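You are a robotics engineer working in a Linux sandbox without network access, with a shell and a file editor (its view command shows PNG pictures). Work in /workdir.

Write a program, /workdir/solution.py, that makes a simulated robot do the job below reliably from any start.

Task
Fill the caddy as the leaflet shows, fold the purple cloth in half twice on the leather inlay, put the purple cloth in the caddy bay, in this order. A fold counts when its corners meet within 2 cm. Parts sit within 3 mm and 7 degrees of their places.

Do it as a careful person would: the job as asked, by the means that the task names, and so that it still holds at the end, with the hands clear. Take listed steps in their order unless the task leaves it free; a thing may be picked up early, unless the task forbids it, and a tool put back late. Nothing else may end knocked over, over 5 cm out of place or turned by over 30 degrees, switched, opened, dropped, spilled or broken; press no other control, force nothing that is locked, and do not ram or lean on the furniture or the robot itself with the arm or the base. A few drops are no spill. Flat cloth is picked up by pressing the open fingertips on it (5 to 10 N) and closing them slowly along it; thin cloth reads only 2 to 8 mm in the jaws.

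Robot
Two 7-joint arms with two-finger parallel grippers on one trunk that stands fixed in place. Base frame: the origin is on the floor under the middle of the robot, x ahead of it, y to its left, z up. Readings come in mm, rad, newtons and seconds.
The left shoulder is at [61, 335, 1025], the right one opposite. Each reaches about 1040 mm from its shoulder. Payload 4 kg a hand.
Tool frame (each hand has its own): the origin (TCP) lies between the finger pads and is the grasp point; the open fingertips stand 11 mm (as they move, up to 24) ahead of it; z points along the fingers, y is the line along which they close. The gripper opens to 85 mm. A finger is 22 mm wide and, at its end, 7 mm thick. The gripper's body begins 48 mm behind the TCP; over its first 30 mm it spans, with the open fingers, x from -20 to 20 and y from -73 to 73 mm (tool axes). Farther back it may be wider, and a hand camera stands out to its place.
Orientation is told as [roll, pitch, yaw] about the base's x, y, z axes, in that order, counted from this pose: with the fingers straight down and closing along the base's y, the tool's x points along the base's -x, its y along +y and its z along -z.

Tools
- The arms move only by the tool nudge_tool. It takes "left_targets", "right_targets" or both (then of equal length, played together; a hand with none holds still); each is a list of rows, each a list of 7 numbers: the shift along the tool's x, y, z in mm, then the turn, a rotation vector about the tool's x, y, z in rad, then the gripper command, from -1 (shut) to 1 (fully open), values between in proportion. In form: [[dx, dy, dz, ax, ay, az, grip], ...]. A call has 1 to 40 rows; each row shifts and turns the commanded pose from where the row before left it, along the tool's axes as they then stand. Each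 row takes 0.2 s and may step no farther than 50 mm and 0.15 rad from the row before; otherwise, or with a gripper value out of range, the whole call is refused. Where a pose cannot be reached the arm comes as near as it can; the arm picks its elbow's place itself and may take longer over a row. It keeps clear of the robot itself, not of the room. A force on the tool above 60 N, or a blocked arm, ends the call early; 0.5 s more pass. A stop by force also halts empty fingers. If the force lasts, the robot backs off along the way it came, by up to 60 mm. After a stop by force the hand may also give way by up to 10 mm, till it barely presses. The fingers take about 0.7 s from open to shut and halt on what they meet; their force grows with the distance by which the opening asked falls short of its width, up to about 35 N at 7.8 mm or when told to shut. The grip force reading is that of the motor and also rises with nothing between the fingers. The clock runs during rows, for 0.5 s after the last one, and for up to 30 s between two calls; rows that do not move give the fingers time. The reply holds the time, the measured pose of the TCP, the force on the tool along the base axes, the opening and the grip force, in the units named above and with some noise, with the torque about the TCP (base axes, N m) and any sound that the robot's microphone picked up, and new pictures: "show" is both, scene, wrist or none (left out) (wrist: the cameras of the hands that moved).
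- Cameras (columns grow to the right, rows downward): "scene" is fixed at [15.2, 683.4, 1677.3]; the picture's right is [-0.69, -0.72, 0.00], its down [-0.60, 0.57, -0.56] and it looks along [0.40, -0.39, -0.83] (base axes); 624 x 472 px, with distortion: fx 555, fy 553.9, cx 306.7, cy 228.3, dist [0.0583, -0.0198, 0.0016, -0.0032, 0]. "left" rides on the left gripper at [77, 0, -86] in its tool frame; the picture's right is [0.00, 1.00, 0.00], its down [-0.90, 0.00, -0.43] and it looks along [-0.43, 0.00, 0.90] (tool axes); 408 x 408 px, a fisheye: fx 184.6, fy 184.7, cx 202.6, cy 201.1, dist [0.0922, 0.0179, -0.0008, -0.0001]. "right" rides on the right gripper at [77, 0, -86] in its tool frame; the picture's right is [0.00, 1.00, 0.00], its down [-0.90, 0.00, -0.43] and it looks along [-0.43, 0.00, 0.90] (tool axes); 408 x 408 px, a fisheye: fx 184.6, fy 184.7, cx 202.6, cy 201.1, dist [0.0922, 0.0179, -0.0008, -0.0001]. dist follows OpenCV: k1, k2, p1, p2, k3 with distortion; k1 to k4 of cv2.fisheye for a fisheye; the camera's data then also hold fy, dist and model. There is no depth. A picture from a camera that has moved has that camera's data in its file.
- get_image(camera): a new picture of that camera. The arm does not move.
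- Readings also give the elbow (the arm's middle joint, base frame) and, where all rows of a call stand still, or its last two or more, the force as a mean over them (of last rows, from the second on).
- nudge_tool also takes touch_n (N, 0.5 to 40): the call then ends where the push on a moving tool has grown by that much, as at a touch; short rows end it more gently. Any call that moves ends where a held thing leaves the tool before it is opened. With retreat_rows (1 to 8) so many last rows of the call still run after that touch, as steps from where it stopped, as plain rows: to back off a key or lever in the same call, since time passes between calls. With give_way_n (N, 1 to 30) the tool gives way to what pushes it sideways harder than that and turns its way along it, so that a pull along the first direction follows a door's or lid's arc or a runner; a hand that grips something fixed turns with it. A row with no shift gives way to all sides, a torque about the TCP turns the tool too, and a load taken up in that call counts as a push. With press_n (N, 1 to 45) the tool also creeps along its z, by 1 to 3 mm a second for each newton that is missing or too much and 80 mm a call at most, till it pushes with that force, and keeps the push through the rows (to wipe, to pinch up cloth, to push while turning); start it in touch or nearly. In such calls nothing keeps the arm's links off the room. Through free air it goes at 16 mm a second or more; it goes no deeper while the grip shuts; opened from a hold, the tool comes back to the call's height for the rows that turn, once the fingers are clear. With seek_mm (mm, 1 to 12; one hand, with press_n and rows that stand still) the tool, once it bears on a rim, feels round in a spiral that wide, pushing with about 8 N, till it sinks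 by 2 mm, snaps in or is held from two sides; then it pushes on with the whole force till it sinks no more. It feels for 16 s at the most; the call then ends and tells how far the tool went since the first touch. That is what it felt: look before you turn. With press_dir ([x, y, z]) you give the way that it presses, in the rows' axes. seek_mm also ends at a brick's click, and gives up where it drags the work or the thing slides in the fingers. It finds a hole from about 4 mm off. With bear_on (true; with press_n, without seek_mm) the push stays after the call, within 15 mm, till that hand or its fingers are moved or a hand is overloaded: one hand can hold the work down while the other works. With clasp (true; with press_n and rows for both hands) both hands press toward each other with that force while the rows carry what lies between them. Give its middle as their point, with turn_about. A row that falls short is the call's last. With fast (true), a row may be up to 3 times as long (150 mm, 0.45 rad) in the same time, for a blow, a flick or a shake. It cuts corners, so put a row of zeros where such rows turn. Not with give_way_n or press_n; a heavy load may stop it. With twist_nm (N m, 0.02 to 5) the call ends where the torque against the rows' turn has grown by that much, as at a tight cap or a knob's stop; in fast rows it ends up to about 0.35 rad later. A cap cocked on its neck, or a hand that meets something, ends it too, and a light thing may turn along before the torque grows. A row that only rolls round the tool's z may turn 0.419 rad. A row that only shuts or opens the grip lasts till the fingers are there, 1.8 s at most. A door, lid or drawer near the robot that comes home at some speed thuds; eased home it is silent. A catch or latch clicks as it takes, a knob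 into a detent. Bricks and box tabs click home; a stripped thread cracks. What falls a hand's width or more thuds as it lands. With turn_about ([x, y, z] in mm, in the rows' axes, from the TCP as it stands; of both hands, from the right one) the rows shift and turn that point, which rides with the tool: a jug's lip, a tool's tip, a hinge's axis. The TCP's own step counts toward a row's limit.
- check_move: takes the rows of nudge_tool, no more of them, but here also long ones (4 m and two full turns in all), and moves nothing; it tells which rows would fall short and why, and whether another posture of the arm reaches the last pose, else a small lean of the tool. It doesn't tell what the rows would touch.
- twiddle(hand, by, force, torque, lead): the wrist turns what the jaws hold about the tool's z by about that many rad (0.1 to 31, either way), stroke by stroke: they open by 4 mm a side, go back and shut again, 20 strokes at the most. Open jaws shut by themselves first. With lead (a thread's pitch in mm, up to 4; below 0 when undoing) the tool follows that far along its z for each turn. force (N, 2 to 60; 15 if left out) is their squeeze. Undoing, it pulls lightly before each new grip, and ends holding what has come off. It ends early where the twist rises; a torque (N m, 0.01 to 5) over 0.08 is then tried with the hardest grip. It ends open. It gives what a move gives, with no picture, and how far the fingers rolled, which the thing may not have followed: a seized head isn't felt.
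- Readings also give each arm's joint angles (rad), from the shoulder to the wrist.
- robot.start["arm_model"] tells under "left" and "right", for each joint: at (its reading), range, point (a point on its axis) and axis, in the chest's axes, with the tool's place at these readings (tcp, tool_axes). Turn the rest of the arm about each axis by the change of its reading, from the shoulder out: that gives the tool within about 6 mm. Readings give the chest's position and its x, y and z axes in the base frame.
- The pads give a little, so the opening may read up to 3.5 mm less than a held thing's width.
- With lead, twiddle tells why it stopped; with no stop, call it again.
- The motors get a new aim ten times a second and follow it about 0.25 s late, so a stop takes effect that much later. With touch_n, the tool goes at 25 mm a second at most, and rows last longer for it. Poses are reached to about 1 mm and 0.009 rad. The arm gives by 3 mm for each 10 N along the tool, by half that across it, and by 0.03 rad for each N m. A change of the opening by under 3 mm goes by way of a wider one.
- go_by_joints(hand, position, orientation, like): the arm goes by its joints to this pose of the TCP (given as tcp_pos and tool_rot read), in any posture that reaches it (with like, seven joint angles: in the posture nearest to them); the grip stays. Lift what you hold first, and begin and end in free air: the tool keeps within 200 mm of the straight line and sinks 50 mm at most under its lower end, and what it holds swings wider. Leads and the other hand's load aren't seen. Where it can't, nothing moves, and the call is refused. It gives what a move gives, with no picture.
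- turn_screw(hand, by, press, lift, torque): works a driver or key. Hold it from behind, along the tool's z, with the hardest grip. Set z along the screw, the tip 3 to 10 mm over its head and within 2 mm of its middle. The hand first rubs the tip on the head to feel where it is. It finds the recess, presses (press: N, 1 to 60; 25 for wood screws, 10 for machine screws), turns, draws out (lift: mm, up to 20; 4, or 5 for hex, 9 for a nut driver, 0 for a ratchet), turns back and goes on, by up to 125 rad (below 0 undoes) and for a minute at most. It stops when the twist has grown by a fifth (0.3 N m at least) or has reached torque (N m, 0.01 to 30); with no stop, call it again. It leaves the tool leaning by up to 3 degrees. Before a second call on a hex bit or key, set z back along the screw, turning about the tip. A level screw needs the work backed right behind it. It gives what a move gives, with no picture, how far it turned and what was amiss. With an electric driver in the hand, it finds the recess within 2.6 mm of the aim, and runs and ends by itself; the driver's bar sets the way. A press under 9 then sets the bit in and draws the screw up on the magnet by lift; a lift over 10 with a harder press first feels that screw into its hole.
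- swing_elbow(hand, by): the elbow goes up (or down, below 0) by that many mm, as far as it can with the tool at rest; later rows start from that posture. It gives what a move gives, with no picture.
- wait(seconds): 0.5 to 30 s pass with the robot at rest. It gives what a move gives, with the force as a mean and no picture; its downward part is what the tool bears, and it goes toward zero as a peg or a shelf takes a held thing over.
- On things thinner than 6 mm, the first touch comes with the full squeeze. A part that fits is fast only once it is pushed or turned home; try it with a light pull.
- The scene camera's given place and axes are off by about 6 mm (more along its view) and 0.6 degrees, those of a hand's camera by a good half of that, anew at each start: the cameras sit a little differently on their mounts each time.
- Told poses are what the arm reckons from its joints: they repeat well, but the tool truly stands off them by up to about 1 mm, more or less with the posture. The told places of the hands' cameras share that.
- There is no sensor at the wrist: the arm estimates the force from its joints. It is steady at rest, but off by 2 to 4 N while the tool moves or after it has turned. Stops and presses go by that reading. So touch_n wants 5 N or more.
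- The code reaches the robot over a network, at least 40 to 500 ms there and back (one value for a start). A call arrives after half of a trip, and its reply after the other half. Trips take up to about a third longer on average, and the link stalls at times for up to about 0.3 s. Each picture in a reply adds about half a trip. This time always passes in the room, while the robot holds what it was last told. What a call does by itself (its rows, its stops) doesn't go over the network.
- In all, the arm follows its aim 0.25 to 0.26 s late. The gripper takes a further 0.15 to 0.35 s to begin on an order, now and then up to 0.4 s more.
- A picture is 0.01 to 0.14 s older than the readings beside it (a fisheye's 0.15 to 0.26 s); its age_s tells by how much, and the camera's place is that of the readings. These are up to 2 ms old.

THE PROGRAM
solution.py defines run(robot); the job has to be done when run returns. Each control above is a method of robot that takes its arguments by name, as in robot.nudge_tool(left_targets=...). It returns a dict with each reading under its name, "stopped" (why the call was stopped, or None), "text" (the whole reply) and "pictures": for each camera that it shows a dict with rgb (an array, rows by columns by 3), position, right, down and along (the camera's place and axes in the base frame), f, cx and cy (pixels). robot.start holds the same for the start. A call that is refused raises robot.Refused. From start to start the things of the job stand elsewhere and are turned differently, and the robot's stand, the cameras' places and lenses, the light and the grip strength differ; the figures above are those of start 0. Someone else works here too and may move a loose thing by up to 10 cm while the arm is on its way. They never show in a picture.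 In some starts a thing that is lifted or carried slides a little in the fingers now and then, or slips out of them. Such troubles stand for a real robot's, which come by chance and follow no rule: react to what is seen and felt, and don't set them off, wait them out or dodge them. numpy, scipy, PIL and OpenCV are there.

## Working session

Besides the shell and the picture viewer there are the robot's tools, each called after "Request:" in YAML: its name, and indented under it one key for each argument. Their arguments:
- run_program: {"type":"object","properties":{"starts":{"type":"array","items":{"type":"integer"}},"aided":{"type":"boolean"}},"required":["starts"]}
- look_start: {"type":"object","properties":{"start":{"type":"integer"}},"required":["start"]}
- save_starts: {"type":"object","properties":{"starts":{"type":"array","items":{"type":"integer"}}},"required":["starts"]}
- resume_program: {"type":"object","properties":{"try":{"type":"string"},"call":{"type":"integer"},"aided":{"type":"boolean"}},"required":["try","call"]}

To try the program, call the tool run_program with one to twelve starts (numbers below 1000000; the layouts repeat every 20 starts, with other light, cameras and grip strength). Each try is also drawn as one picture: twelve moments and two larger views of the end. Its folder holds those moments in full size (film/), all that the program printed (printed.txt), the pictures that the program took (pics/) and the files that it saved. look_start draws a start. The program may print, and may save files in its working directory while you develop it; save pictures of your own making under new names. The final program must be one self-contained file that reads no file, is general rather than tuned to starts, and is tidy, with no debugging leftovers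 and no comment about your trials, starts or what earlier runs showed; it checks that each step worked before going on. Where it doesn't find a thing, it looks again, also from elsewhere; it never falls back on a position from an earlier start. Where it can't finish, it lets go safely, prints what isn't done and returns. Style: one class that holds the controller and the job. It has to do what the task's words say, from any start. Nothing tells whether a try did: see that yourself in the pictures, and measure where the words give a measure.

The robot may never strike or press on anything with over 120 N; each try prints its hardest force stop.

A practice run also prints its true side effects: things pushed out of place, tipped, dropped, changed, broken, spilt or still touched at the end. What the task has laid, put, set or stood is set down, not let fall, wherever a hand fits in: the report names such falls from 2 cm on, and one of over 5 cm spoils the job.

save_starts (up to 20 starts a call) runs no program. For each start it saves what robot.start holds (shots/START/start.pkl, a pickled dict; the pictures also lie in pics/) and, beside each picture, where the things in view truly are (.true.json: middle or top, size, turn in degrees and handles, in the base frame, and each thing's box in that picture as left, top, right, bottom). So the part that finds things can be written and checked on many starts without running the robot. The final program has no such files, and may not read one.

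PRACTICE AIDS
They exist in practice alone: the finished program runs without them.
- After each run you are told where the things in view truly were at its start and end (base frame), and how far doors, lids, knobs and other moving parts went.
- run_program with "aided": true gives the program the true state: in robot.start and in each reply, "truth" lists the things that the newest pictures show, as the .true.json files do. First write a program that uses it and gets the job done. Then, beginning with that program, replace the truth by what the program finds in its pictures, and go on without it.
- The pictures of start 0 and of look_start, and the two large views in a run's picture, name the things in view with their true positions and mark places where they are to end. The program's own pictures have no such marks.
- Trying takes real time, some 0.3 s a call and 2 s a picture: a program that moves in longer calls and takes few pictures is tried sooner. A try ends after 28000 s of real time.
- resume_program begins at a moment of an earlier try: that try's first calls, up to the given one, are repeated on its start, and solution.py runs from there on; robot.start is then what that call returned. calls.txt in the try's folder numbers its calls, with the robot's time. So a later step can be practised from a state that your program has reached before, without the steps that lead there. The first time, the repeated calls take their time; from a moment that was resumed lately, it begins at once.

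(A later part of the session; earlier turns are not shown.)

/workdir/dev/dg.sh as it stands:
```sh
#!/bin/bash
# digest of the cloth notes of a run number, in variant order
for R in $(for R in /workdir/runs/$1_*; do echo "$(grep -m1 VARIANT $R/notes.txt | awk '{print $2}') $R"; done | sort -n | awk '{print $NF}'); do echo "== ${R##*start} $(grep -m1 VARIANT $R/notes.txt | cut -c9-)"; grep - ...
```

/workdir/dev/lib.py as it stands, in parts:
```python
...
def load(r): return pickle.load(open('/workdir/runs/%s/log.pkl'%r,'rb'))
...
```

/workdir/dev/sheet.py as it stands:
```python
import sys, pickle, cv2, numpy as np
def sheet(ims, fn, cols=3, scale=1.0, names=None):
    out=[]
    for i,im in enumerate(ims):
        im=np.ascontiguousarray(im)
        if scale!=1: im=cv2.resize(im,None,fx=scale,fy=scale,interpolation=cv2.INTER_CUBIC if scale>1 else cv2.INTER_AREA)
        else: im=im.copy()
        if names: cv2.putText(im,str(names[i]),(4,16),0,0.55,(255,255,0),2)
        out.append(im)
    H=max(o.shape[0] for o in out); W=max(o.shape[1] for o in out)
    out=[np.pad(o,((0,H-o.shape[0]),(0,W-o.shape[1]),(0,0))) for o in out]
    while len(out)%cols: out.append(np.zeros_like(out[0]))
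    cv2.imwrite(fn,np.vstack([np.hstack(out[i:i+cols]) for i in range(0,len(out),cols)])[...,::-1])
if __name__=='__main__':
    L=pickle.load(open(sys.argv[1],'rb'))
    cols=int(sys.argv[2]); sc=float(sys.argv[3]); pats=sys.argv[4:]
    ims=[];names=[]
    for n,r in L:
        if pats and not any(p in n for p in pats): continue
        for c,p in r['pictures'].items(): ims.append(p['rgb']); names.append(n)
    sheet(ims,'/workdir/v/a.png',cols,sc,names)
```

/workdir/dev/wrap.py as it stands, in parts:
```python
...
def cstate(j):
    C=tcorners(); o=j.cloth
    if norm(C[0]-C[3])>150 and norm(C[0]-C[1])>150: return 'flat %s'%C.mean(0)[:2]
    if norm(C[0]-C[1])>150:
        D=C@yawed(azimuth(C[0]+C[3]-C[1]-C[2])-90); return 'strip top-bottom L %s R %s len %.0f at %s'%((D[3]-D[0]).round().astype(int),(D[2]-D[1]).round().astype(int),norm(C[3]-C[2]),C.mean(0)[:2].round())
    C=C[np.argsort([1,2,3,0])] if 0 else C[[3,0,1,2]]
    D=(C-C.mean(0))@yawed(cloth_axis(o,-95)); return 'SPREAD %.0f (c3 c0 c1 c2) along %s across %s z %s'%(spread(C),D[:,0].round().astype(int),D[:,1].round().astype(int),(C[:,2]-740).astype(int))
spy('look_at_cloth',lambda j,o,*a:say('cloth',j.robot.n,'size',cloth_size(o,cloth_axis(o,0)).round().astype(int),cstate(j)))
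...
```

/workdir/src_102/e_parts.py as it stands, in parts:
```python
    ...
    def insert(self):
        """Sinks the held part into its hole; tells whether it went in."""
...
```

```bash
cd /workdir; ./dev/dg.sh 103 2>/dev/null | cut -c1-120; for R in runs/103_*; do echo "== ${R##*start}"; grep -E "TROUBLE|STOP|SOUND|^cloth|^    [a-z]|tip_r|Error|spy|has_moved" $R/notes.txt | grep -vE "held thing left|flat|^      |True" | sed -E 's/\(c3 c0 c1 c2\) //; s/ +/ /g; s/\[ /[/g; s/top-bottom //; s/ len .*//; s/along/al/; s/across/ac/; s/ z \[.*//' | cut -c1-130; done
```

```text
== 638 
 pk pinched 203 w 1.9 2.5 al [-108 -105 113 105] ac [243 -7 -6 243] d 229 tz 2.6 2.6
 flaps [[100, 107], [100, 110]] True
 STOP 209 453.7 nudge_tool oint 6 at its end (1 is at the shoulder); short by 4.0 mm and 0.017 rad)
 lays 217 A 10 -2, 4 -1 | B! 8 -2, 3 -1 | C 9 -2, 2 -1 | D 10 -2, 2 0
cloth 228 size [130 256] strip L [9 -2 -1] R [3 -1 0]
 pk pinched 241 w 2.5 3.7 al [-94 92 90 -90] ac [-6 -4 -2 0] d 97 tz 2.7 2.7
cloth 253 size [134 133] SPREAD 20 al [-2 -1 5 -2] ac [-2 -9 0 11] z [1 3 1 2]
 cpin 261 w 6.5 al -67 -56 -62 -71 ac -60 -65 -56 -47 z 1 5 -1 -1
 chang 264 w 3.7 al -71 -73 -61 -69 ac -35 -34 -24 -27 z -42 -31 -54 -40
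 cdown 266 w 3.7 al -68 -68 -56 -66 ac -58 -56 -59 -51 z -9 -6 -9 -8
cloth 270 size [127 129] SPREAD 14 al [-4 -2 7 -1] ac [-2 -6 -1 8] z [6 9 6 6]
== 701 
 pk pinched 179 w 2.0 2.0 al [-108 -107 108 106] ac [245 -5 -7 242] d 230 tz 2.8 2.8
 flaps [[102, 106], [102, 105]] True
 STOP 185 399.7 nudge_tool joint 6 at its end (1 is at the shoulder); short by 4.0 mm and 0.017 rad)
 lays 193 A 10 -2, 3 -1 | B! 8 -1, 3 -1 | C 10 -1, 2 -1 | D 9 -2, 3 0
cloth 204 size [129 258] strip L [9 -1 -1] R [4 0 0]
 pk pinched 217 w 3.1 3.1 al [-92 91 91 -90] ac [-11 -9 -6 -4] d 98 tz 3.1 2.5
cloth 229 size [134 133] SPREAD 16 al [-1 -1 3 -1] ac [-2 -8 2 8] z [1 3 1 1]
 cpin 238 w 4.5 al -64 -67 -63 -66 ac -58 -51 -54 -53 z -1 7 -2 -1
 chang 241 w 3.9 al -69 -75 -62 -69 ac -40 -35 -21 -27 z -33 -10 -51 -40
 cdown 243 w 3.9 al -69 -73 -57 -66 ac -53 -42 -55 -51 z -9 -3 -10 -10
cloth 247 size [128 126] SPREAD 13 al [-4 -4 7 0] ac [1 -6 -1 6] z [7 9 6 7]
== 706 
 TROUBLE in grasp 80 the polish bottle is not in the fingers
 pk pinched 214 w 1.9 1.9 al [-107 -107 108 105] ac [244 -5 -8 242] d 229 tz 2.7 3.1
 flaps [[101, 107], [103, 108]] True
 STOP 220 433.1 nudge_tool 4, 6 at its end (1 is at the shoulder); short by 4.0 mm and 0.017 rad)
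 lays 228 A 11 -1, 3 0 | B! 11 -1, 5 -1 | C 10 -1, 2 0 | D 11 -1, 2 0
cloth 239 size [130 257] strip L [10 -2 -1] R [2 0 -1]
 pk pinched 252 w 2.4 3.6 al [-93 91 89 -91] ac [-9 -6 -4 -2] d 95 tz 2.9 3.0
cloth 264 size [130 133] SPREAD 14 al [-4 -3 9 -3] ac [0 -5 -2 7] z [2 4 1 1]
 tip_ridge 274 35 w 3.1
 cpin 275 w 3.1 al -66 -64 -56 -66 ac -60 -58 -58 -54 z -6 -2 -7 -6
 chang 278 w 3.1 al -74 -74 -64 -73 ac -30 -34 -25 -25 z -41 -26 -52 -38
 cdown 280 w 3.1 al -67 -71 -57 -67 ac -60 -51 -58 -52 z -9 -4 -10 -8
cloth 284 size [128 128] SPREAD 14 al [-3 -5 8 0] ac [-5 1 -1 5] z [7 9 6 7]
== 708 
 pk pinched 184 w 1.9 1.9 al [-107 -106 108 106] ac [245 -4 -6 243] d 230 tz 2.7 2.5
 flaps [[102, 105], [102, 107]] True
 STOP 190 385.1 nudge_tool end (1 is at the shoulder); short by 3.0 mm and 0.017 rad)
 lays 198 A 10 -1, 4 -1 | B! 9 -1, 5 -2 | C 10 -1, 2 0 | D 10 -2, 3 0
cloth 209 size [130 257] strip L [9 -1 -1] R [3 0 0]
 pk pinched 222 w 3.2 4.0 al [-93 91 90 -91] ac [-11 -9 -7 -3] d 97 tz 2.7 2.8
cloth 234 size [132 130] SPREAD 14 al [-2 0 4 -1] ac [1 -8 0 6] z [2 4 1 1]
 cpin 244 w 3.5 al -71 -60 -67 -70 ac -54 -63 -55 -52 z 1 6 -1 1
 chang 247 w 3.5 al -72 -71 -70 -71 ac -39 -43 -20 -36 z -34 -24 -48 -30
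 cdown 249 w 3.5 al -72 -69 -66 -71 ac -54 -54 -52 -47 z -9 -5 -9 -7
cloth 253 size [125 129] SPREAD 9 al [-2 -1 4 -1] ac [-2 -2 -1 6] z [7 9 6 6]
== 710 
 pk pinched 191 w 1.9 1.9 al [-108 -107 107 105] ac [245 -6 -8 242] d 229 tz 2.4 2.9
 flaps [[101, 107], [102, 109]] True
 lays 205 A 11 -2, 2 -1 | B 9 -3, 1 -2 | C 9 -2, 1 -1 | D 10 -3, 1 -1
cloth 216 size [131 256] strip L [10 -2 -1] R [1 -1 0]
 pk pinched 229 w 2.9 3.1 al [-94 92 90 -89] ac [-7 -2 -1 -1] d 99 tz 2.7 3.1
cloth 240 size [140 132] SPREAD 20 al [0 -2 4 -2] ac [-5 -11 6 9] z [1 3 1 1]
 cpin 250 w 3.6 al -66 -58 -64 -70 ac -58 -65 -46 -47 z -1 5 -1 0
 chang 253 w 3.6 al -70 -69 -64 -71 ac -37 -42 -21 -27 z -34 -27 -39 -31
 cdown 255 w 3.6 al -72 -68 -63 -72 ac -49 -54 -42 -40 z -9 -6 -9 -8
cloth 259 size [134 126] SPREAD 19 al [-3 -3 7 -2] ac [-3 -11 5 8] z [6 7 6 6]
== 725 
 pk pinched 220 w 1.9 1.9 al [-107 -106 111 105] ac [243 -6 -6 243] d 228 tz 2.5 3.1
 flaps [[102, 107], [102, 111]] True
 STOP 226 464.9 nudge_tool t 4, 6 at its end (1 is at the shoulder); short by 12.0 mm and 0.035 rad)
 lays 234 A 9 -1, 5 0 | B! 8 0, 3 0 | C 10 0, 2 1 | D 10 -1, 3 1
cloth 246 size [130 257] strip L [10 -1 -1] R [3 0 -1]
 pk pinched 259 w 2.9 3.5 al [-94 91 90 -91] ac [-8 -10 -7 0] d 97 tz 2.8 3.5
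cloth 271 size [131 130] SPREAD 14 al [-3 -1 6 -2] ac [1 -7 -2 7] z [2 4 1 2]
 tip_ridge 284 35 w 3.5
 cpin 285 w 3.5 al -68 -62 -60 -67 ac -61 -61 -60 -55 z -5 -1 -6 -5
 chang 288 w 3.5 al -72 -73 -62 -71 ac -22 -32 -20 -20 z -47 -28 -57 -43
 cdown 290 w 3.5 al -63 -67 -52 -62 ac -64 -55 -64 -57 z -9 -5 -10 -9
cloth 296 size [114 135] SPREAD 14 al [-3 -5 8 0] ac [-3 2 -3 4] z [7 10 6 7]
== 739 
 pk pinched 187 w 2.4 4.1 al [-110 -101 112 103] ac [241 -9 -3 245] d 228 tz 2.5 3.5
 flaps [[103, 104], [97, 105]] False
 STOP 193 381.6 nudge_tool .237, 0.443, 0.897]
 pk pinched 213 w 1.9 2.9 al [-107 -106 111 103] ac [243 -7 -7 242] d 227 tz 2.5 3.0
 flaps [[102, 103], [103, 108]] True
 STOP 219 442.4 nudge_tool joint 6 at its end (1 is at the shoulder); short by 5.0 mm and 0.017 rad)
 lays 227 A 9 -3, 5 -2 | B! 13 0, 3 0 | C 10 -2, 2 0 | D 10 -3, 2 0
cloth 238 size [129 254] strip L [10 -2 -1] R [3 0 -1]
 pk pinched 252 w 2.9 3.1 al [-91 89 86 -87] ac [-16 -12 -11 -10] d 95 tz 2.7 3.7
cloth 264 size [131 130] SPREAD 15 al [-5 -3 8 0] ac [3 -8 -1 6] z [2 4 1 1]
 cpin 271 w 3.6 al -75 -67 -64 -71 ac -51 -59 -54 -49 z 0 8 -1 0
 chang 274 w 3.6 al -74 -78 -65 -71 ac -39 -39 -26 -35 z -30 -15 -46 -30
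 cdown 276 w 3.6 al -75 -79 -63 -71 ac -49 -42 -51 -44 z -10 -5 -10 -9
cloth 280 size [119 131] SPREAD 13 al [-3 -5 8 1] ac [-1 -1 -3 5] z [7 9 6 6]
== 741 
 pk pinched 189 w 2.0 2.0 al [-108 -106 112 105] ac [242 -7 -6 243] d 228 tz 2.2 2.7
 flaps [[103, 105], [103, 109]] True
 STOP 195 382.9 nudge_tool at its end (1 is at the shoulder); short by 4.0 mm and 0.017 rad)
 lays 203 A 9 -3, 12 -3 | B! 9 -1, 6 0 | C 8 -2, 5 -1 | D 11 -2, 6 0
cloth 214 size [130 256] strip L [10 -1 -1] R [4 0 -1]
 pk pinched 227 w 8.9 4.3 al [-94 91 89 -91] ac [-8 -14 -10 -1] d 97 tz 2.8 3.1
cloth 239 size [139 137] SPREAD 25 al [-4 -3 7 0] ac [12 4 -10 -6] z [2 4 1 2]
 tip_ridge 252 35 w 3.3
 cpin 253 w 3.3 al -71 -68 -64 -69 ac -52 -55 -68 -70 z -4 -1 -6 -5
 chang 256 w 3.3 al -75 -76 -65 -70 ac -28 -31 -25 -33 z -39 -28 -68 -65
 cdown 258 w 3.3 al -72 -72 -63 -67 ac -51 -48 -68 -72 z -9 -6 -10 -9
cloth 264 size [119 137] SPREAD 29 al [-2 -5 6 1] ac [9 15 -10 -13] z [6 8 6 7]
== 905 
 pk pinched 185 w 2.1 3.5 al [-108 -108 107 105] ac [245 -5 -8 242] d 230 tz 2.8 2.5
 flaps [[101, 106], [100, 110]] True
 STOP 191 442.7 nudge_tool joint 6 at its end (1 is at the shoulder); short by 13.0 mm and 0.035 rad)
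 lays 199 A 10 -1, 2 0 | B! 10 -2, 3 -1 | C 11 0, 0 1 | D 11 -1, 0 1
cloth 210 size [130 257] strip L [11 0 -1] R [1 0 -1]
 pk pinched 224 w 12.2 3.5 al [-89 88 83 -87] ac [-20 -17 -18 -13] d 93 tz 3.0 3.1
cloth 236 size [133 131] SPREAD 15 al [-2 -3 6 0] ac [7 0 -6 -2] z [2 4 1 2]
 cpin 243 w 3.8 al -71 -70 -66 -70 ac -33 -43 -52 -49 z 9 6 -2 2
 chang 246 w 3.8 al -70 -72 -72 -74 ac -36 -40 -18 -31 z 6 1 -38 -20
 cdown 248 w 3.8 al -73 -75 -73 -76 ac -29 -36 -37 -35 z 13 5 -9 -8
cloth 252 size [111 129] SPREAD 20 al [-3 -1 3 2] ac [13 -3 -4 -6] z [8 11 6 7]
== 909 
 pk pinched 189 w 2.0 2.0 al [-109 -93 123 101] ac [240 -10 1 250] d 229 tz 2.7 2.9
 flaps [[103, 104], [88, 122]] False
 pk pinched 217 w 2.4 2.4 al [-108 -90 104 89] ac [241 -9 1 248] d 228 tz 2.2 3.5
 flaps [[100, 93], [86, 102]] False
 pk pinched 247 w 2.0 0.0 al [-110 -118 109 102] ac [251 1 -7 241] d 225 tz 2.9 2.6
 STOP 252 494.5 nudge_tool 1.99, 0.124, 0.346, 0.686]
 pk pinched 274 w 0.0 2.0 al [-113 -102 69 132] ac [239 -11 -30 210] d 225 tz 2.5 2.8
 pk pinched 303 w 0.0 2.0 al [-121 -103 101 120] ac [234 -14 -24 225] d 223 tz 2.9 2.2
 pk pinched 332 w 0.0 2.0 al [-126 -82 111 116] ac [228 -18 -21 229] d 223 tz 2.6 2.9
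 pk pinched 360 w 0.0 1.5 al [-124 -104 80 109] ac [240 -9 -24 223] d 221 tz 2.5 2.7
 STOP 365 727.5 nudge_tool 1.974, 0.141, 0.347, 0.63]
 pk pinched 388 w 0.0 1.5 al [-113 -94 90 133] ac [236 -13 -32 214] d 223 tz 2.7 2.4
== 919 
 pk pinched 183 w 2.0 2.0 al [-108 -106 112 106] ac [243 -6 -6 243] d 230 tz 2.6 2.6
 flaps [[103, 105], [103, 106]] True
 STOP 189 378.5 nudge_tool int 6 at its end (1 is at the shoulder); short by 4.0 mm and 0.017 rad)
 lays 197 A 7 -2, 8 -2 | B! 7 0, 3 -1 | C 8 -1, 1 0 | D 10 -1, 3 0
cloth 209 size [129 256] strip L [9 -1 -1] R [2 0 -1]
 pk pinched 223 w 2.9 3.5 al [-92 91 92 -90] ac [-16 -8 -5 -9] d 95 tz 2.7 2.4
cloth 235 size [132 129] SPREAD 16 al [-2 -2 5 -1] ac [1 -8 0 8] z [2 4 1 2]
 tip_ridge 246 35 w 4.4
 cpin 247 w 4.4 al -68 -64 -62 -67 ac -58 -61 -59 -54 z -4 -1 -6 -5
 chang 250 w 4.0 al -74 -76 -65 -72 ac -33 -32 -24 -27 z -38 -26 -55 -38
 cdown 252 w 4.0 al -71 -74 -60 -68 ac -54 -48 -60 -50 z -7 -2 -9 -8
cloth 256 size [112 133] SPREAD 16 al [-4 -4 7 1] ac [-1 4 -6 3] z [7 10 6 7]
== 921 
 pk pinched 179 w 2.0 2.3 al [-107 -106 111 106] ac [243 -7 -7 242] d 228 tz 2.4 2.8
 flaps [[101, 106], [102, 110]] True
 STOP 185 365.6 nudge_tool oint 6 at its end (1 is at the shoulder); short by 5.0 mm and 0.017 rad)
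 lays 193 A 10 -2, 4 -1 | B! 11 -1, 3 0 | C 11 0, 1 0 | D 10 -2, 2 0
cloth 204 size [130 256] strip L [10 -1 -1] R [3 0 -1]
 pk pinched 217 w 9.6 3.2 al [-93 91 91 -89] ac [-11 -14 -10 -5] d 97 tz 2.9 2.6
cloth 229 size [137 134] SPREAD 21 al [-3 -3 6 0] ac [11 2 -8 -6] z [2 4 1 2]
 cpin 236 w 5.2 al -72 -70 -69 -74 ac -37 -42 -65 -64 z 12 14 -1 1
 chang 239 w 4.8 al -79 -74 -65 -77 ac -17 -32 -25 -24 z -5 -3 -68 -55
 cdown 241 w 4.8 al -77 -71 -60 -69 ac -28 -37 -73 -67 z 8 7 -11 -10
cloth 245 size [144 138] SPREAD 45 al [-9 -5 12 2] ac [21 13 -19 -15] z [7 8 6 7]
== 638
 STOP 209 453.7 nudge_tool oint 6 at its end (1 is at the shoulder); short by 4.0 mm and 0.017 rad)
 lays 217 A 10 -2, 4 -1 | B! 8 -2, 3 -1 | C 9 -2, 2 -1 | D 10 -2, 2 0
cloth 228 size [130 256] strip L [9 -2 -1] R [3 -1 0]
cloth 253 size [134 133] SPREAD 20 al [-2 -1 5 -2] ac [-2 -9 0 11]
 cpin 261 w 6.5 al -67 -56 -62 -71 ac -60 -65 -56 -47 z 1 5 -1 -1
 chang 264 w 3.7 al -71 -73 -61 -69 ac -35 -34 -24 -27 z -42 -31 -54 -40
 cdown 266 w 3.7 al -68 -68 -56 -66 ac -58 -56 -59 -51 z -9 -6 -9 -8
cloth 270 size [127 129] SPREAD 14 al [-4 -2 7 -1] ac [-2 -6 -1 8]
== 701
 STOP 185 399.7 nudge_tool joint 6 at its end (1 is at the shoulder); short by 4.0 mm and 0.017 rad)
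 lays 193 A 10 -2, 3 -1 | B! 8 -1, 3 -1 | C 10 -1, 2 -1 | D 9 -2, 3 0
cloth 204 size [129 258] strip L [9 -1 -1] R [4 0 0]
cloth 229 size [134 133] SPREAD 16 al [-1 -1 3 -1] ac [-2 -8 2 8]
 cpin 238 w 4.5 al -64 -67 -63 -66 ac -58 -51 -54 -53 z -1 7 -2 -1
 chang 241 w 3.9 al -69 -75 -62 -69 ac -40 -35 -21 -27 z -33 -10 -51 -40
 cdown 243 w 3.9 al -69 -73 -57 -66 ac -53 -42 -55 -51 z -9 -3 -10 -10
cloth 247 size [128 126] SPREAD 13 al [-4 -4 7 0] ac [1 -6 -1 6]
== 706
 TROUBLE in grasp 80 the polish bottle is not in the fingers
 STOP 220 433.1 nudge_tool 4, 6 at its end (1 is at the shoulder); short by 4.0 mm and 0.017 rad)
 lays 228 A 11 -1, 3 0 | B! 11 -1, 5 -1 | C 10 -1, 2 0 | D 11 -1, 2 0
cloth 239 size [130 257] strip L [10 -2 -1] R [2 0 -1]
cloth 264 size [130 133] SPREAD 14 al [-4 -3 9 -3] ac [0 -5 -2 7]
 tip_ridge 274 35 w 3.1
 cpin 275 w 3.1 al -66 -64 -56 -66 ac -60 -58 -58 -54 z -6 -2 -7 -6
 chang 278 w 3.1 al -74 -74 -64 -73 ac -30 -34 -25 -25 z -41 -26 -52 -38
 cdown 280 w 3.1 al -67 -71 -57 -67 ac -60 -51 -58 -52 z -9 -4 -10 -8
cloth 284 size [128 128] SPREAD 14 al [-3 -5 8 0] ac [-5 1 -1 5]
== 708
 STOP 190 385.1 nudge_tool end (1 is at the shoulder); short by 3.0 mm and 0.017 rad)
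 lays 198 A 10 -1, 4 -1 | B! 9 -1, 5 -2 | C 10 -1, 2 0 | D 10 -2, 3 0
cloth 209 size [130 257] strip L [9 -1 -1] R [3 0 0]
cloth 234 size [132 130] SPREAD 14 al [-2 0 4 -1] ac [1 -8 0 6]
 cpin 244 w 3.5 al -71 -60 -67 -70 ac -54 -63 -55 -52 z 1 6 -1 1
 chang 247 w 3.5 al -72 -71 -70 -71 ac -39 -43 -20 -36 z -34 -24 -48 -30
 cdown 249 w 3.5 al -72 -69 -66 -71 ac -54 -54 -52 -47 z -9 -5 -9 -7
cloth 253 size [125 129] SPREAD 9 al [-2 -1 4 -1] ac [-2 -2 -1 6]
== 710
 lays 205 A 11 -2, 2 -1 | B 9 -3, 1 -2 | C 9 -2, 1 -1 | D 10 -3, 1 -1
cloth 216 size [131 256] strip L [10 -2 -1] R [1 -1 0]
cloth 240 size [140 132] SPREAD 20 al [0 -2 4 -2] ac [-5 -11 6 9]
 cpin 250 w 3.6 al -66 -58 -64 -70 ac -58 -65 -46 -47 z -1 5 -1 0
 chang 253 w 3.6 al -70 -69 -64 -71 ac -37 -42 -21 -27 z -34 -27 -39 -31
 cdown 255 w 3.6 al -72 -68 -63 -72 ac -49 -54 -42 -40 z -9 -6 -9 -8
cloth 259 size [134 126] SPREAD 19 al [-3 -3 7 -2] ac [-3 -11 5 8]
== 725
 STOP 226 464.9 nudge_tool t 4, 6 at its end (1 is at the shoulder); short by 12.0 mm and 0.035 rad)
 lays 234 A 9 -1, 5 0 | B! 8 0, 3 0 | C 10 0, 2 1 | D 10 -1, 3 1
cloth 246 size [130 257] strip L [10 -1 -1] R [3 0 -1]
cloth 271 size [131 130] SPREAD 14 al [-3 -1 6 -2] ac [1 -7 -2 7]
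 tip_ridge 284 35 w 3.5
 cpin 285 w 3.5 al -68 -62 -60 -67 ac -61 -61 -60 -55 z -5 -1 -6 -5
 chang 288 w 3.5 al -72 -73 -62 -71 ac -22 -32 -20 -20 z -47 -28 -57 -43
 cdown 290 w 3.5 al -63 -67 -52 -62 ac -64 -55 -64 -57 z -9 -5 -10 -9
cloth 296 size [114 135] SPREAD 14 al [-3 -5 8 0] ac [-3 2 -3 4]
== 739
 flaps [[103, 104], [97, 105]] False
 STOP 193 381.6 nudge_tool .237, 0.443, 0.897]
 STOP 219 442.4 nudge_tool joint 6 at its end (1 is at the shoulder); short by 5.0 mm and 0.017 rad)
 lays 227 A 9 -3, 5 -2 | B! 13 0, 3 0 | C 10 -2, 2 0 | D 10 -3, 2 0
cloth 238 size [129 254] strip L [10 -2 -1] R [3 0 -1]
cloth 264 size [131 130] SPREAD 15 al [-5 -3 8 0] ac [3 -8 -1 6]
 cpin 271 w 3.6 al -75 -67 -64 -71 ac -51 -59 -54 -49 z 0 8 -1 0
 chang 274 w 3.6 al -74 -78 -65 -71 ac -39 -39 -26 -35 z -30 -15 -46 -30
 cdown 276 w 3.6 al -75 -79 -63 -71 ac -49 -42 -51 -44 z -10 -5 -10 -9
cloth 280 size [119 131] SPREAD 13 al [-3 -5 8 1] ac [-1 -1 -3 5]
== 741
 STOP 195 382.9 nudge_tool at its end (1 is at the shoulder); short by 4.0 mm and 0.017 rad)
 lays 203 A 9 -3, 12 -3 | B! 9 -1, 6 0 | C 8 -2, 5 -1 | D 11 -2, 6 0
cloth 214 size [130 256] strip L [10 -1 -1] R [4 0 -1]
cloth 239 size [139 137] SPREAD 25 al [-4 -3 7 0] ac [12 4 -10 -6]
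 tip_ridge 252 35 w 3.3
 cpin 253 w 3.3 al -71 -68 -64 -69 ac -52 -55 -68 -70 z -4 -1 -6 -5
 chang 256 w 3.3 al -75 -76 -65 -70 ac -28 -31 -25 -33 z -39 -28 -68 -65
 cdown 258 w 3.3 al -72 -72 -63 -67 ac -51 -48 -68 -72 z -9 -6 -10 -9
cloth 264 size [119 137] SPREAD 29 al [-2 -5 6 1] ac [9 15 -10 -13]
== 905
 STOP 191 442.7 nudge_tool joint 6 at its end (1 is at the shoulder); short by 13.0 mm and 0.035 rad)
 lays 199 A 10 -1, 2 0 | B! 10 -2, 3 -1 | C 11 0, 0 1 | D 11 -1, 0 1
cloth 210 size [130 257] strip L [11 0 -1] R [1 0 -1]
cloth 236 size [133 131] SPREAD 15 al [-2 -3 6 0] ac [7 0 -6 -2]
 cpin 243 w 3.8 al -71 -70 -66 -70 ac -33 -43 -52 -49 z 9 6 -2 2
 chang 246 w 3.8 al -70 -72 -72 -74 ac -36 -40 -18 -31 z 6 1 -38 -20
 cdown 248 w 3.8 al -73 -75 -73 -76 ac -29 -36 -37 -35 z 13 5 -9 -8
cloth 252 size [111 129] SPREAD 20 al [-3 -1 3 2] ac [13 -3 -4 -6]
== 909
 flaps [[103, 104], [88, 122]] False
 flaps [[100, 93], [86, 102]] False
 STOP 252 494.5 nudge_tool 1.99, 0.124, 0.346, 0.686]
 STOP 365 727.5 nudge_tool 1.974, 0.141, 0.347, 0.63]
== 919
 STOP 189 378.5 nudge_tool int 6 at its end (1 is at the shoulder); short by 4.0 mm and 0.017 rad)
 lays 197 A 7 -2, 8 -2 | B! 7 0, 3 -1 | C 8 -1, 1 0 | D 10 -1, 3 0
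cloth 209 size [129 256] strip L [9 -1 -1] R [2 0 -1]
cloth 235 size [132 129] SPREAD 16 al [-2 -2 5 -1] ac [1 -8 0 8]
 tip_ridge 246 35 w 4.4
 cpin 247 w 4.4 al -68 -64 -62 -67 ac -58 -61 -59 -54 z -4 -1 -6 -5
 chang 250 w 4.0 al -74 -76 -65 -72 ac -33 -32 -24 -27 z -38 -26 -55 -38
 cdown 252 w 4.0 al -71 -74 -60 -68 ac -54 -48 -60 -50 z -7 -2 -9 -8
cloth 256 size [112 133] SPREAD 16 al [-4 -4 7 1] ac [-1 4 -6 3]
== 921
 STOP 185 365.6 nudge_tool oint 6 at its end (1 is at the shoulder); short by 5.0 mm and 0.017 rad)
 lays 193 A 10 -2, 4 -1 | B! 11 -1, 3 0 | C 11 0, 1 0 | D 10 -2, 2 0
cloth 204 size [130 256] strip L [10 -1 -1] R [3 0 -1]
cloth 229 size [137 134] SPREAD 21 al [-3 -3 6 0] ac [11 2 -8 -6]
 cpin 236 w 5.2 al -72 -70 -69 -74 ac -37 -42 -65 -64 z 12 14 -1 1
 chang 239 w 4.8 al -79 -74 -65 -77 ac -17 -32 -25 -24 z -5 -3 -68 -55
 cdown 241 w 4.8 al -77 -71 -60 -69 ac -28 -37 -73 -67 z 8 7 -11 -10
cloth 245 size [144 138] SPREAD 45 al [-9 -5 12 2] ac [21 13 -19 -15]
```

```bash
cd /workdir; python - <<'P'
import glob,re
sq=lambda s:re.sub(r' +',' ',s).replace('[ ','[')
rows=[]
for R in sorted(sum([glob.glob('runs/%s_*'%r) for r in ('089','090','091','092','093','094','096','101','102','103')],[])):
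    try: L=open(R+'/notes.txt').read().split('\n')
    except: continue
    i=[k for k,l in enumerate(L) if 'SPREAD' in l]; s=[k for k,l in enumerate(L) if 'strip' in l]
    if not i or not s: continue
    pk=[l for l in L[s[0]:i[0]] if 'pk pinched' in l]
    if not pk: continue
    w=[float(x) for x in pk[-1].split(' w ')[1].split()[:2]]
    if max(w)>4.6: print(R[5:8],R[-3:],'n',len(pk),w,sq(pk[-1].split('along')[1].split(' d ')[0]).replace('across',''),'|',sq(L[i[0]].split('SPREAD')[1].split(' z ')[0]).replace('(c3 c0 c1 c2) along','').replace('across',''))
    rows.append(max(w)>4.6)
print(len(rows),sum(rows))
P
grep -E "^cloth|lay |pk " runs/103_start909/notes.txt | cut -c1-90 | sed -E 's/ +/ /g' | head -30
python - <<'P'
import sys,pickle
sys.path.insert(0,'/workdir/dev')
from sheet import sheet
ims=[];names=[]
LOG=pickle.load(open('/workdir/runs/103_start909/log.pkl','rb'))
for t,r in LOG:
    if 170<r['n']<310 and ('look_at_cloth' in t or t.startswith('pk')):
        for c,p in r['pictures'].items(): ims.append(p['rgb'][20:330,50:360]); names.append('%d %s %s'%(r['n'],c[0],t[:4]))
sheet(ims[:18],'/workdir/v/a.png',6,0.85,names[:18])
P
```

```text
093 296 n 1 [2.8, 4.8]  [-95 83 88 -91]  [-19 -8 1 8] |  28  [-2 -4 11 -4]  [11 3 -15 0]
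093 297 n 1 [2.8, 6.0]  [-81 82 94 -89]  [-35 -19 -4 -12] |  31  [-3 0 9 -6]  [0 -14 -2 16]
093 299 n 1 [3.1, 5.6]  [-91 91 91 -90]  [-7 -10 -6 0] |  18  [-2 -3 8 -4]  [7 0 -8 0]
094 601 n 1 [10.3, 3.1]  [-75 107 91 -89]  [-24 33 -2 -14] |  56  [-4 15 -5 -5]  [-6 -23 29 0]
094 609 n 1 [4.3, 7.9]  [-86 95 90 -96]  [-22 -9 -8 -2] |  19  [-6 1 4 1]  [6 -11 -1 6]
096 621 n 1 [3.2, 11.5]  [-88 105 91 -86]  [-2 10 -13 3] |  43  [-2 16 8 -22]  [3 -15 9 3]
096 637 n 1 [8.4, 3.6]  [-93 89 89 -91]  [-3 -18 -14 4] |  25  [-2 0 3 -1]  [14 4 -11 -7]
096 638 n 1 [5.3, 3.1]  [-96 84 86 -90]  [-4 -19 -9 1] |  31  [3 0 9 -12]  [3 -5 -11 13]
096 639 n 1 [5.9, 3.6]  [-93 89 91 -91]  [-5 -19 -13 1] |  32  [-3 -2 6 -1]  [16 7 -15 -8]
101 722 n 1 [10.4, 3.2]  [-93 91 90 -89]  [-11 -14 -10 -6] |  10  [0 -2 3 -1]  [4 -3 -5 4]
101 724 n 1 [4.7, 3.7]  [-93 91 90 -91]  [-15 -12 -8 -6] |  14  [-3 -1 5 -1]  [1 -8 0 6]
101 725 n 1 [3.2, 9.9]  [-95 89 89 -87]  [0 -16 -10 -3] |  13  [1 1 5 -8]  [7 0 -4 -3]
101 729 n 1 [10.4, 8.5]  [-93 88 90 -89]  [-17 -18 -13 -11] |  16  [-1 -4 7 -3]  [6 2 -7 -2]
102 727 n 1 [11.6, 3.6]  [-85 90 92 -84]  [-23 -18 -12 -13] |  15  [2 1 2 -5]  [9 -4 -6 2]
102 732 n 1 [4.9, 3.5]  [-92 91 90 -91]  [-17 -13 -10 -8] |  15  [-1 -2 4 -1]  [0 -8 0 7]
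102 734 n 1 [12.5, 3.5]  [-91 90 89 -89]  [-17 -17 -13 -9] |  11  [-2 -3 5 -1]  [4 -2 -4 1]
102 738 n 1 [5.3, 4.0]  [-92 91 91 -91]  [-15 -13 -10 -6] |  13  [-2 -1 4 -1]  [1 -8 1 5]
102 746 n 2 [2.8, 5.2]  [-86 93 94 -87]  [-17 -2 4 -7] |  18  [-3 -2 6 -2]  [1 -9 -1 9]
103 741 n 1 [8.9, 4.3]  [-94 91 89 -91]  [-8 -14 -10 -1] |  25  [-4 -3 7 0]  [12 4 -10 -6]
103 905 n 1 [12.2, 3.5]  [-89 88 83 -87]  [-20 -17 -18 -13] |  15  [-2 -3 6 0]  [7 0 -6 -2]
103 921 n 1 [9.6, 3.2]  [-93 91 91 -89]  [-11 -14 -10 -5] |  21  [-3 -3 6 0]  [11 2 -8 -6]
65 21
cloth 177 size [256 254] flat [390.5 145.2]
 lay 183 [340. 200. 0.] lean [10, 10] half 116
 pk pinched 189 w 2.0 2.0 along [-109 -93 123 101] across [240 -10 1 250] d 229 tz 2
cloth 204 size [253 253] flat [441.8 141. ]
 lay 209 [340. 200. 0.] lean [10, 10] half 116
 pk pinched 217 w 2.4 2.4 along [-108 -90 104 89] across [241 -9 1 248] d 228 tz 2
cloth 233 size [255 252] flat [405.2 150.2]
 lay 239 [340. 200. 0.] lean [10, 10] half 114
 pk pinched 247 w 2.0 0.0 along [-110 -118 109 102] across [251 1 -7 241] d 225 tz 2
cloth 260 size [254 254] flat [381.2 146.8]
 lay 266 [340. 200. 0.] lean [10, 10] half 115
 pk pinched 274 w 0.0 2.0 along [-113 -102 69 132] across [239 -11 -30 210] d 225 tz 2
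cloth 289 size [254 252] flat [411.8 153.5]
 lay 295 [340. 200. 0.] lean [10, 10] half 114
 pk pinched 303 w 0.0 2.0 along [-121 -103 101 120] across [234 -14 -24 225] d 223 tz 2
cloth 318 size [253 252] flat [361.5 156.8]
 lay 324 [340. 200. 0.] lean [10, 10] half 114
 pk pinched 332 w 0.0 2.0 along [-126 -82 111 116] across [228 -18 -21 229] d 223 tz 2
cloth 347 size [253 254] flat [405.5 157.5]
 lay 353 [340. 200. 0.] lean [10, 10] half 113
 pk pinched 360 w 0.0 1.5 along [-124 -104 80 109] across [240 -9 -24 223] d 221 tz 2
cloth 375 size [255 253] flat [374.8 156. ]
 lay 381 [340. 200. 0.] lean [10, 10] half 114
 pk pinched 388 w 0.0 1.5 along [-113 -94 90 133] across [236 -13 -32 214] d 223 tz 2
cloth 403 size [254 252] flat [416. 163.2]
```

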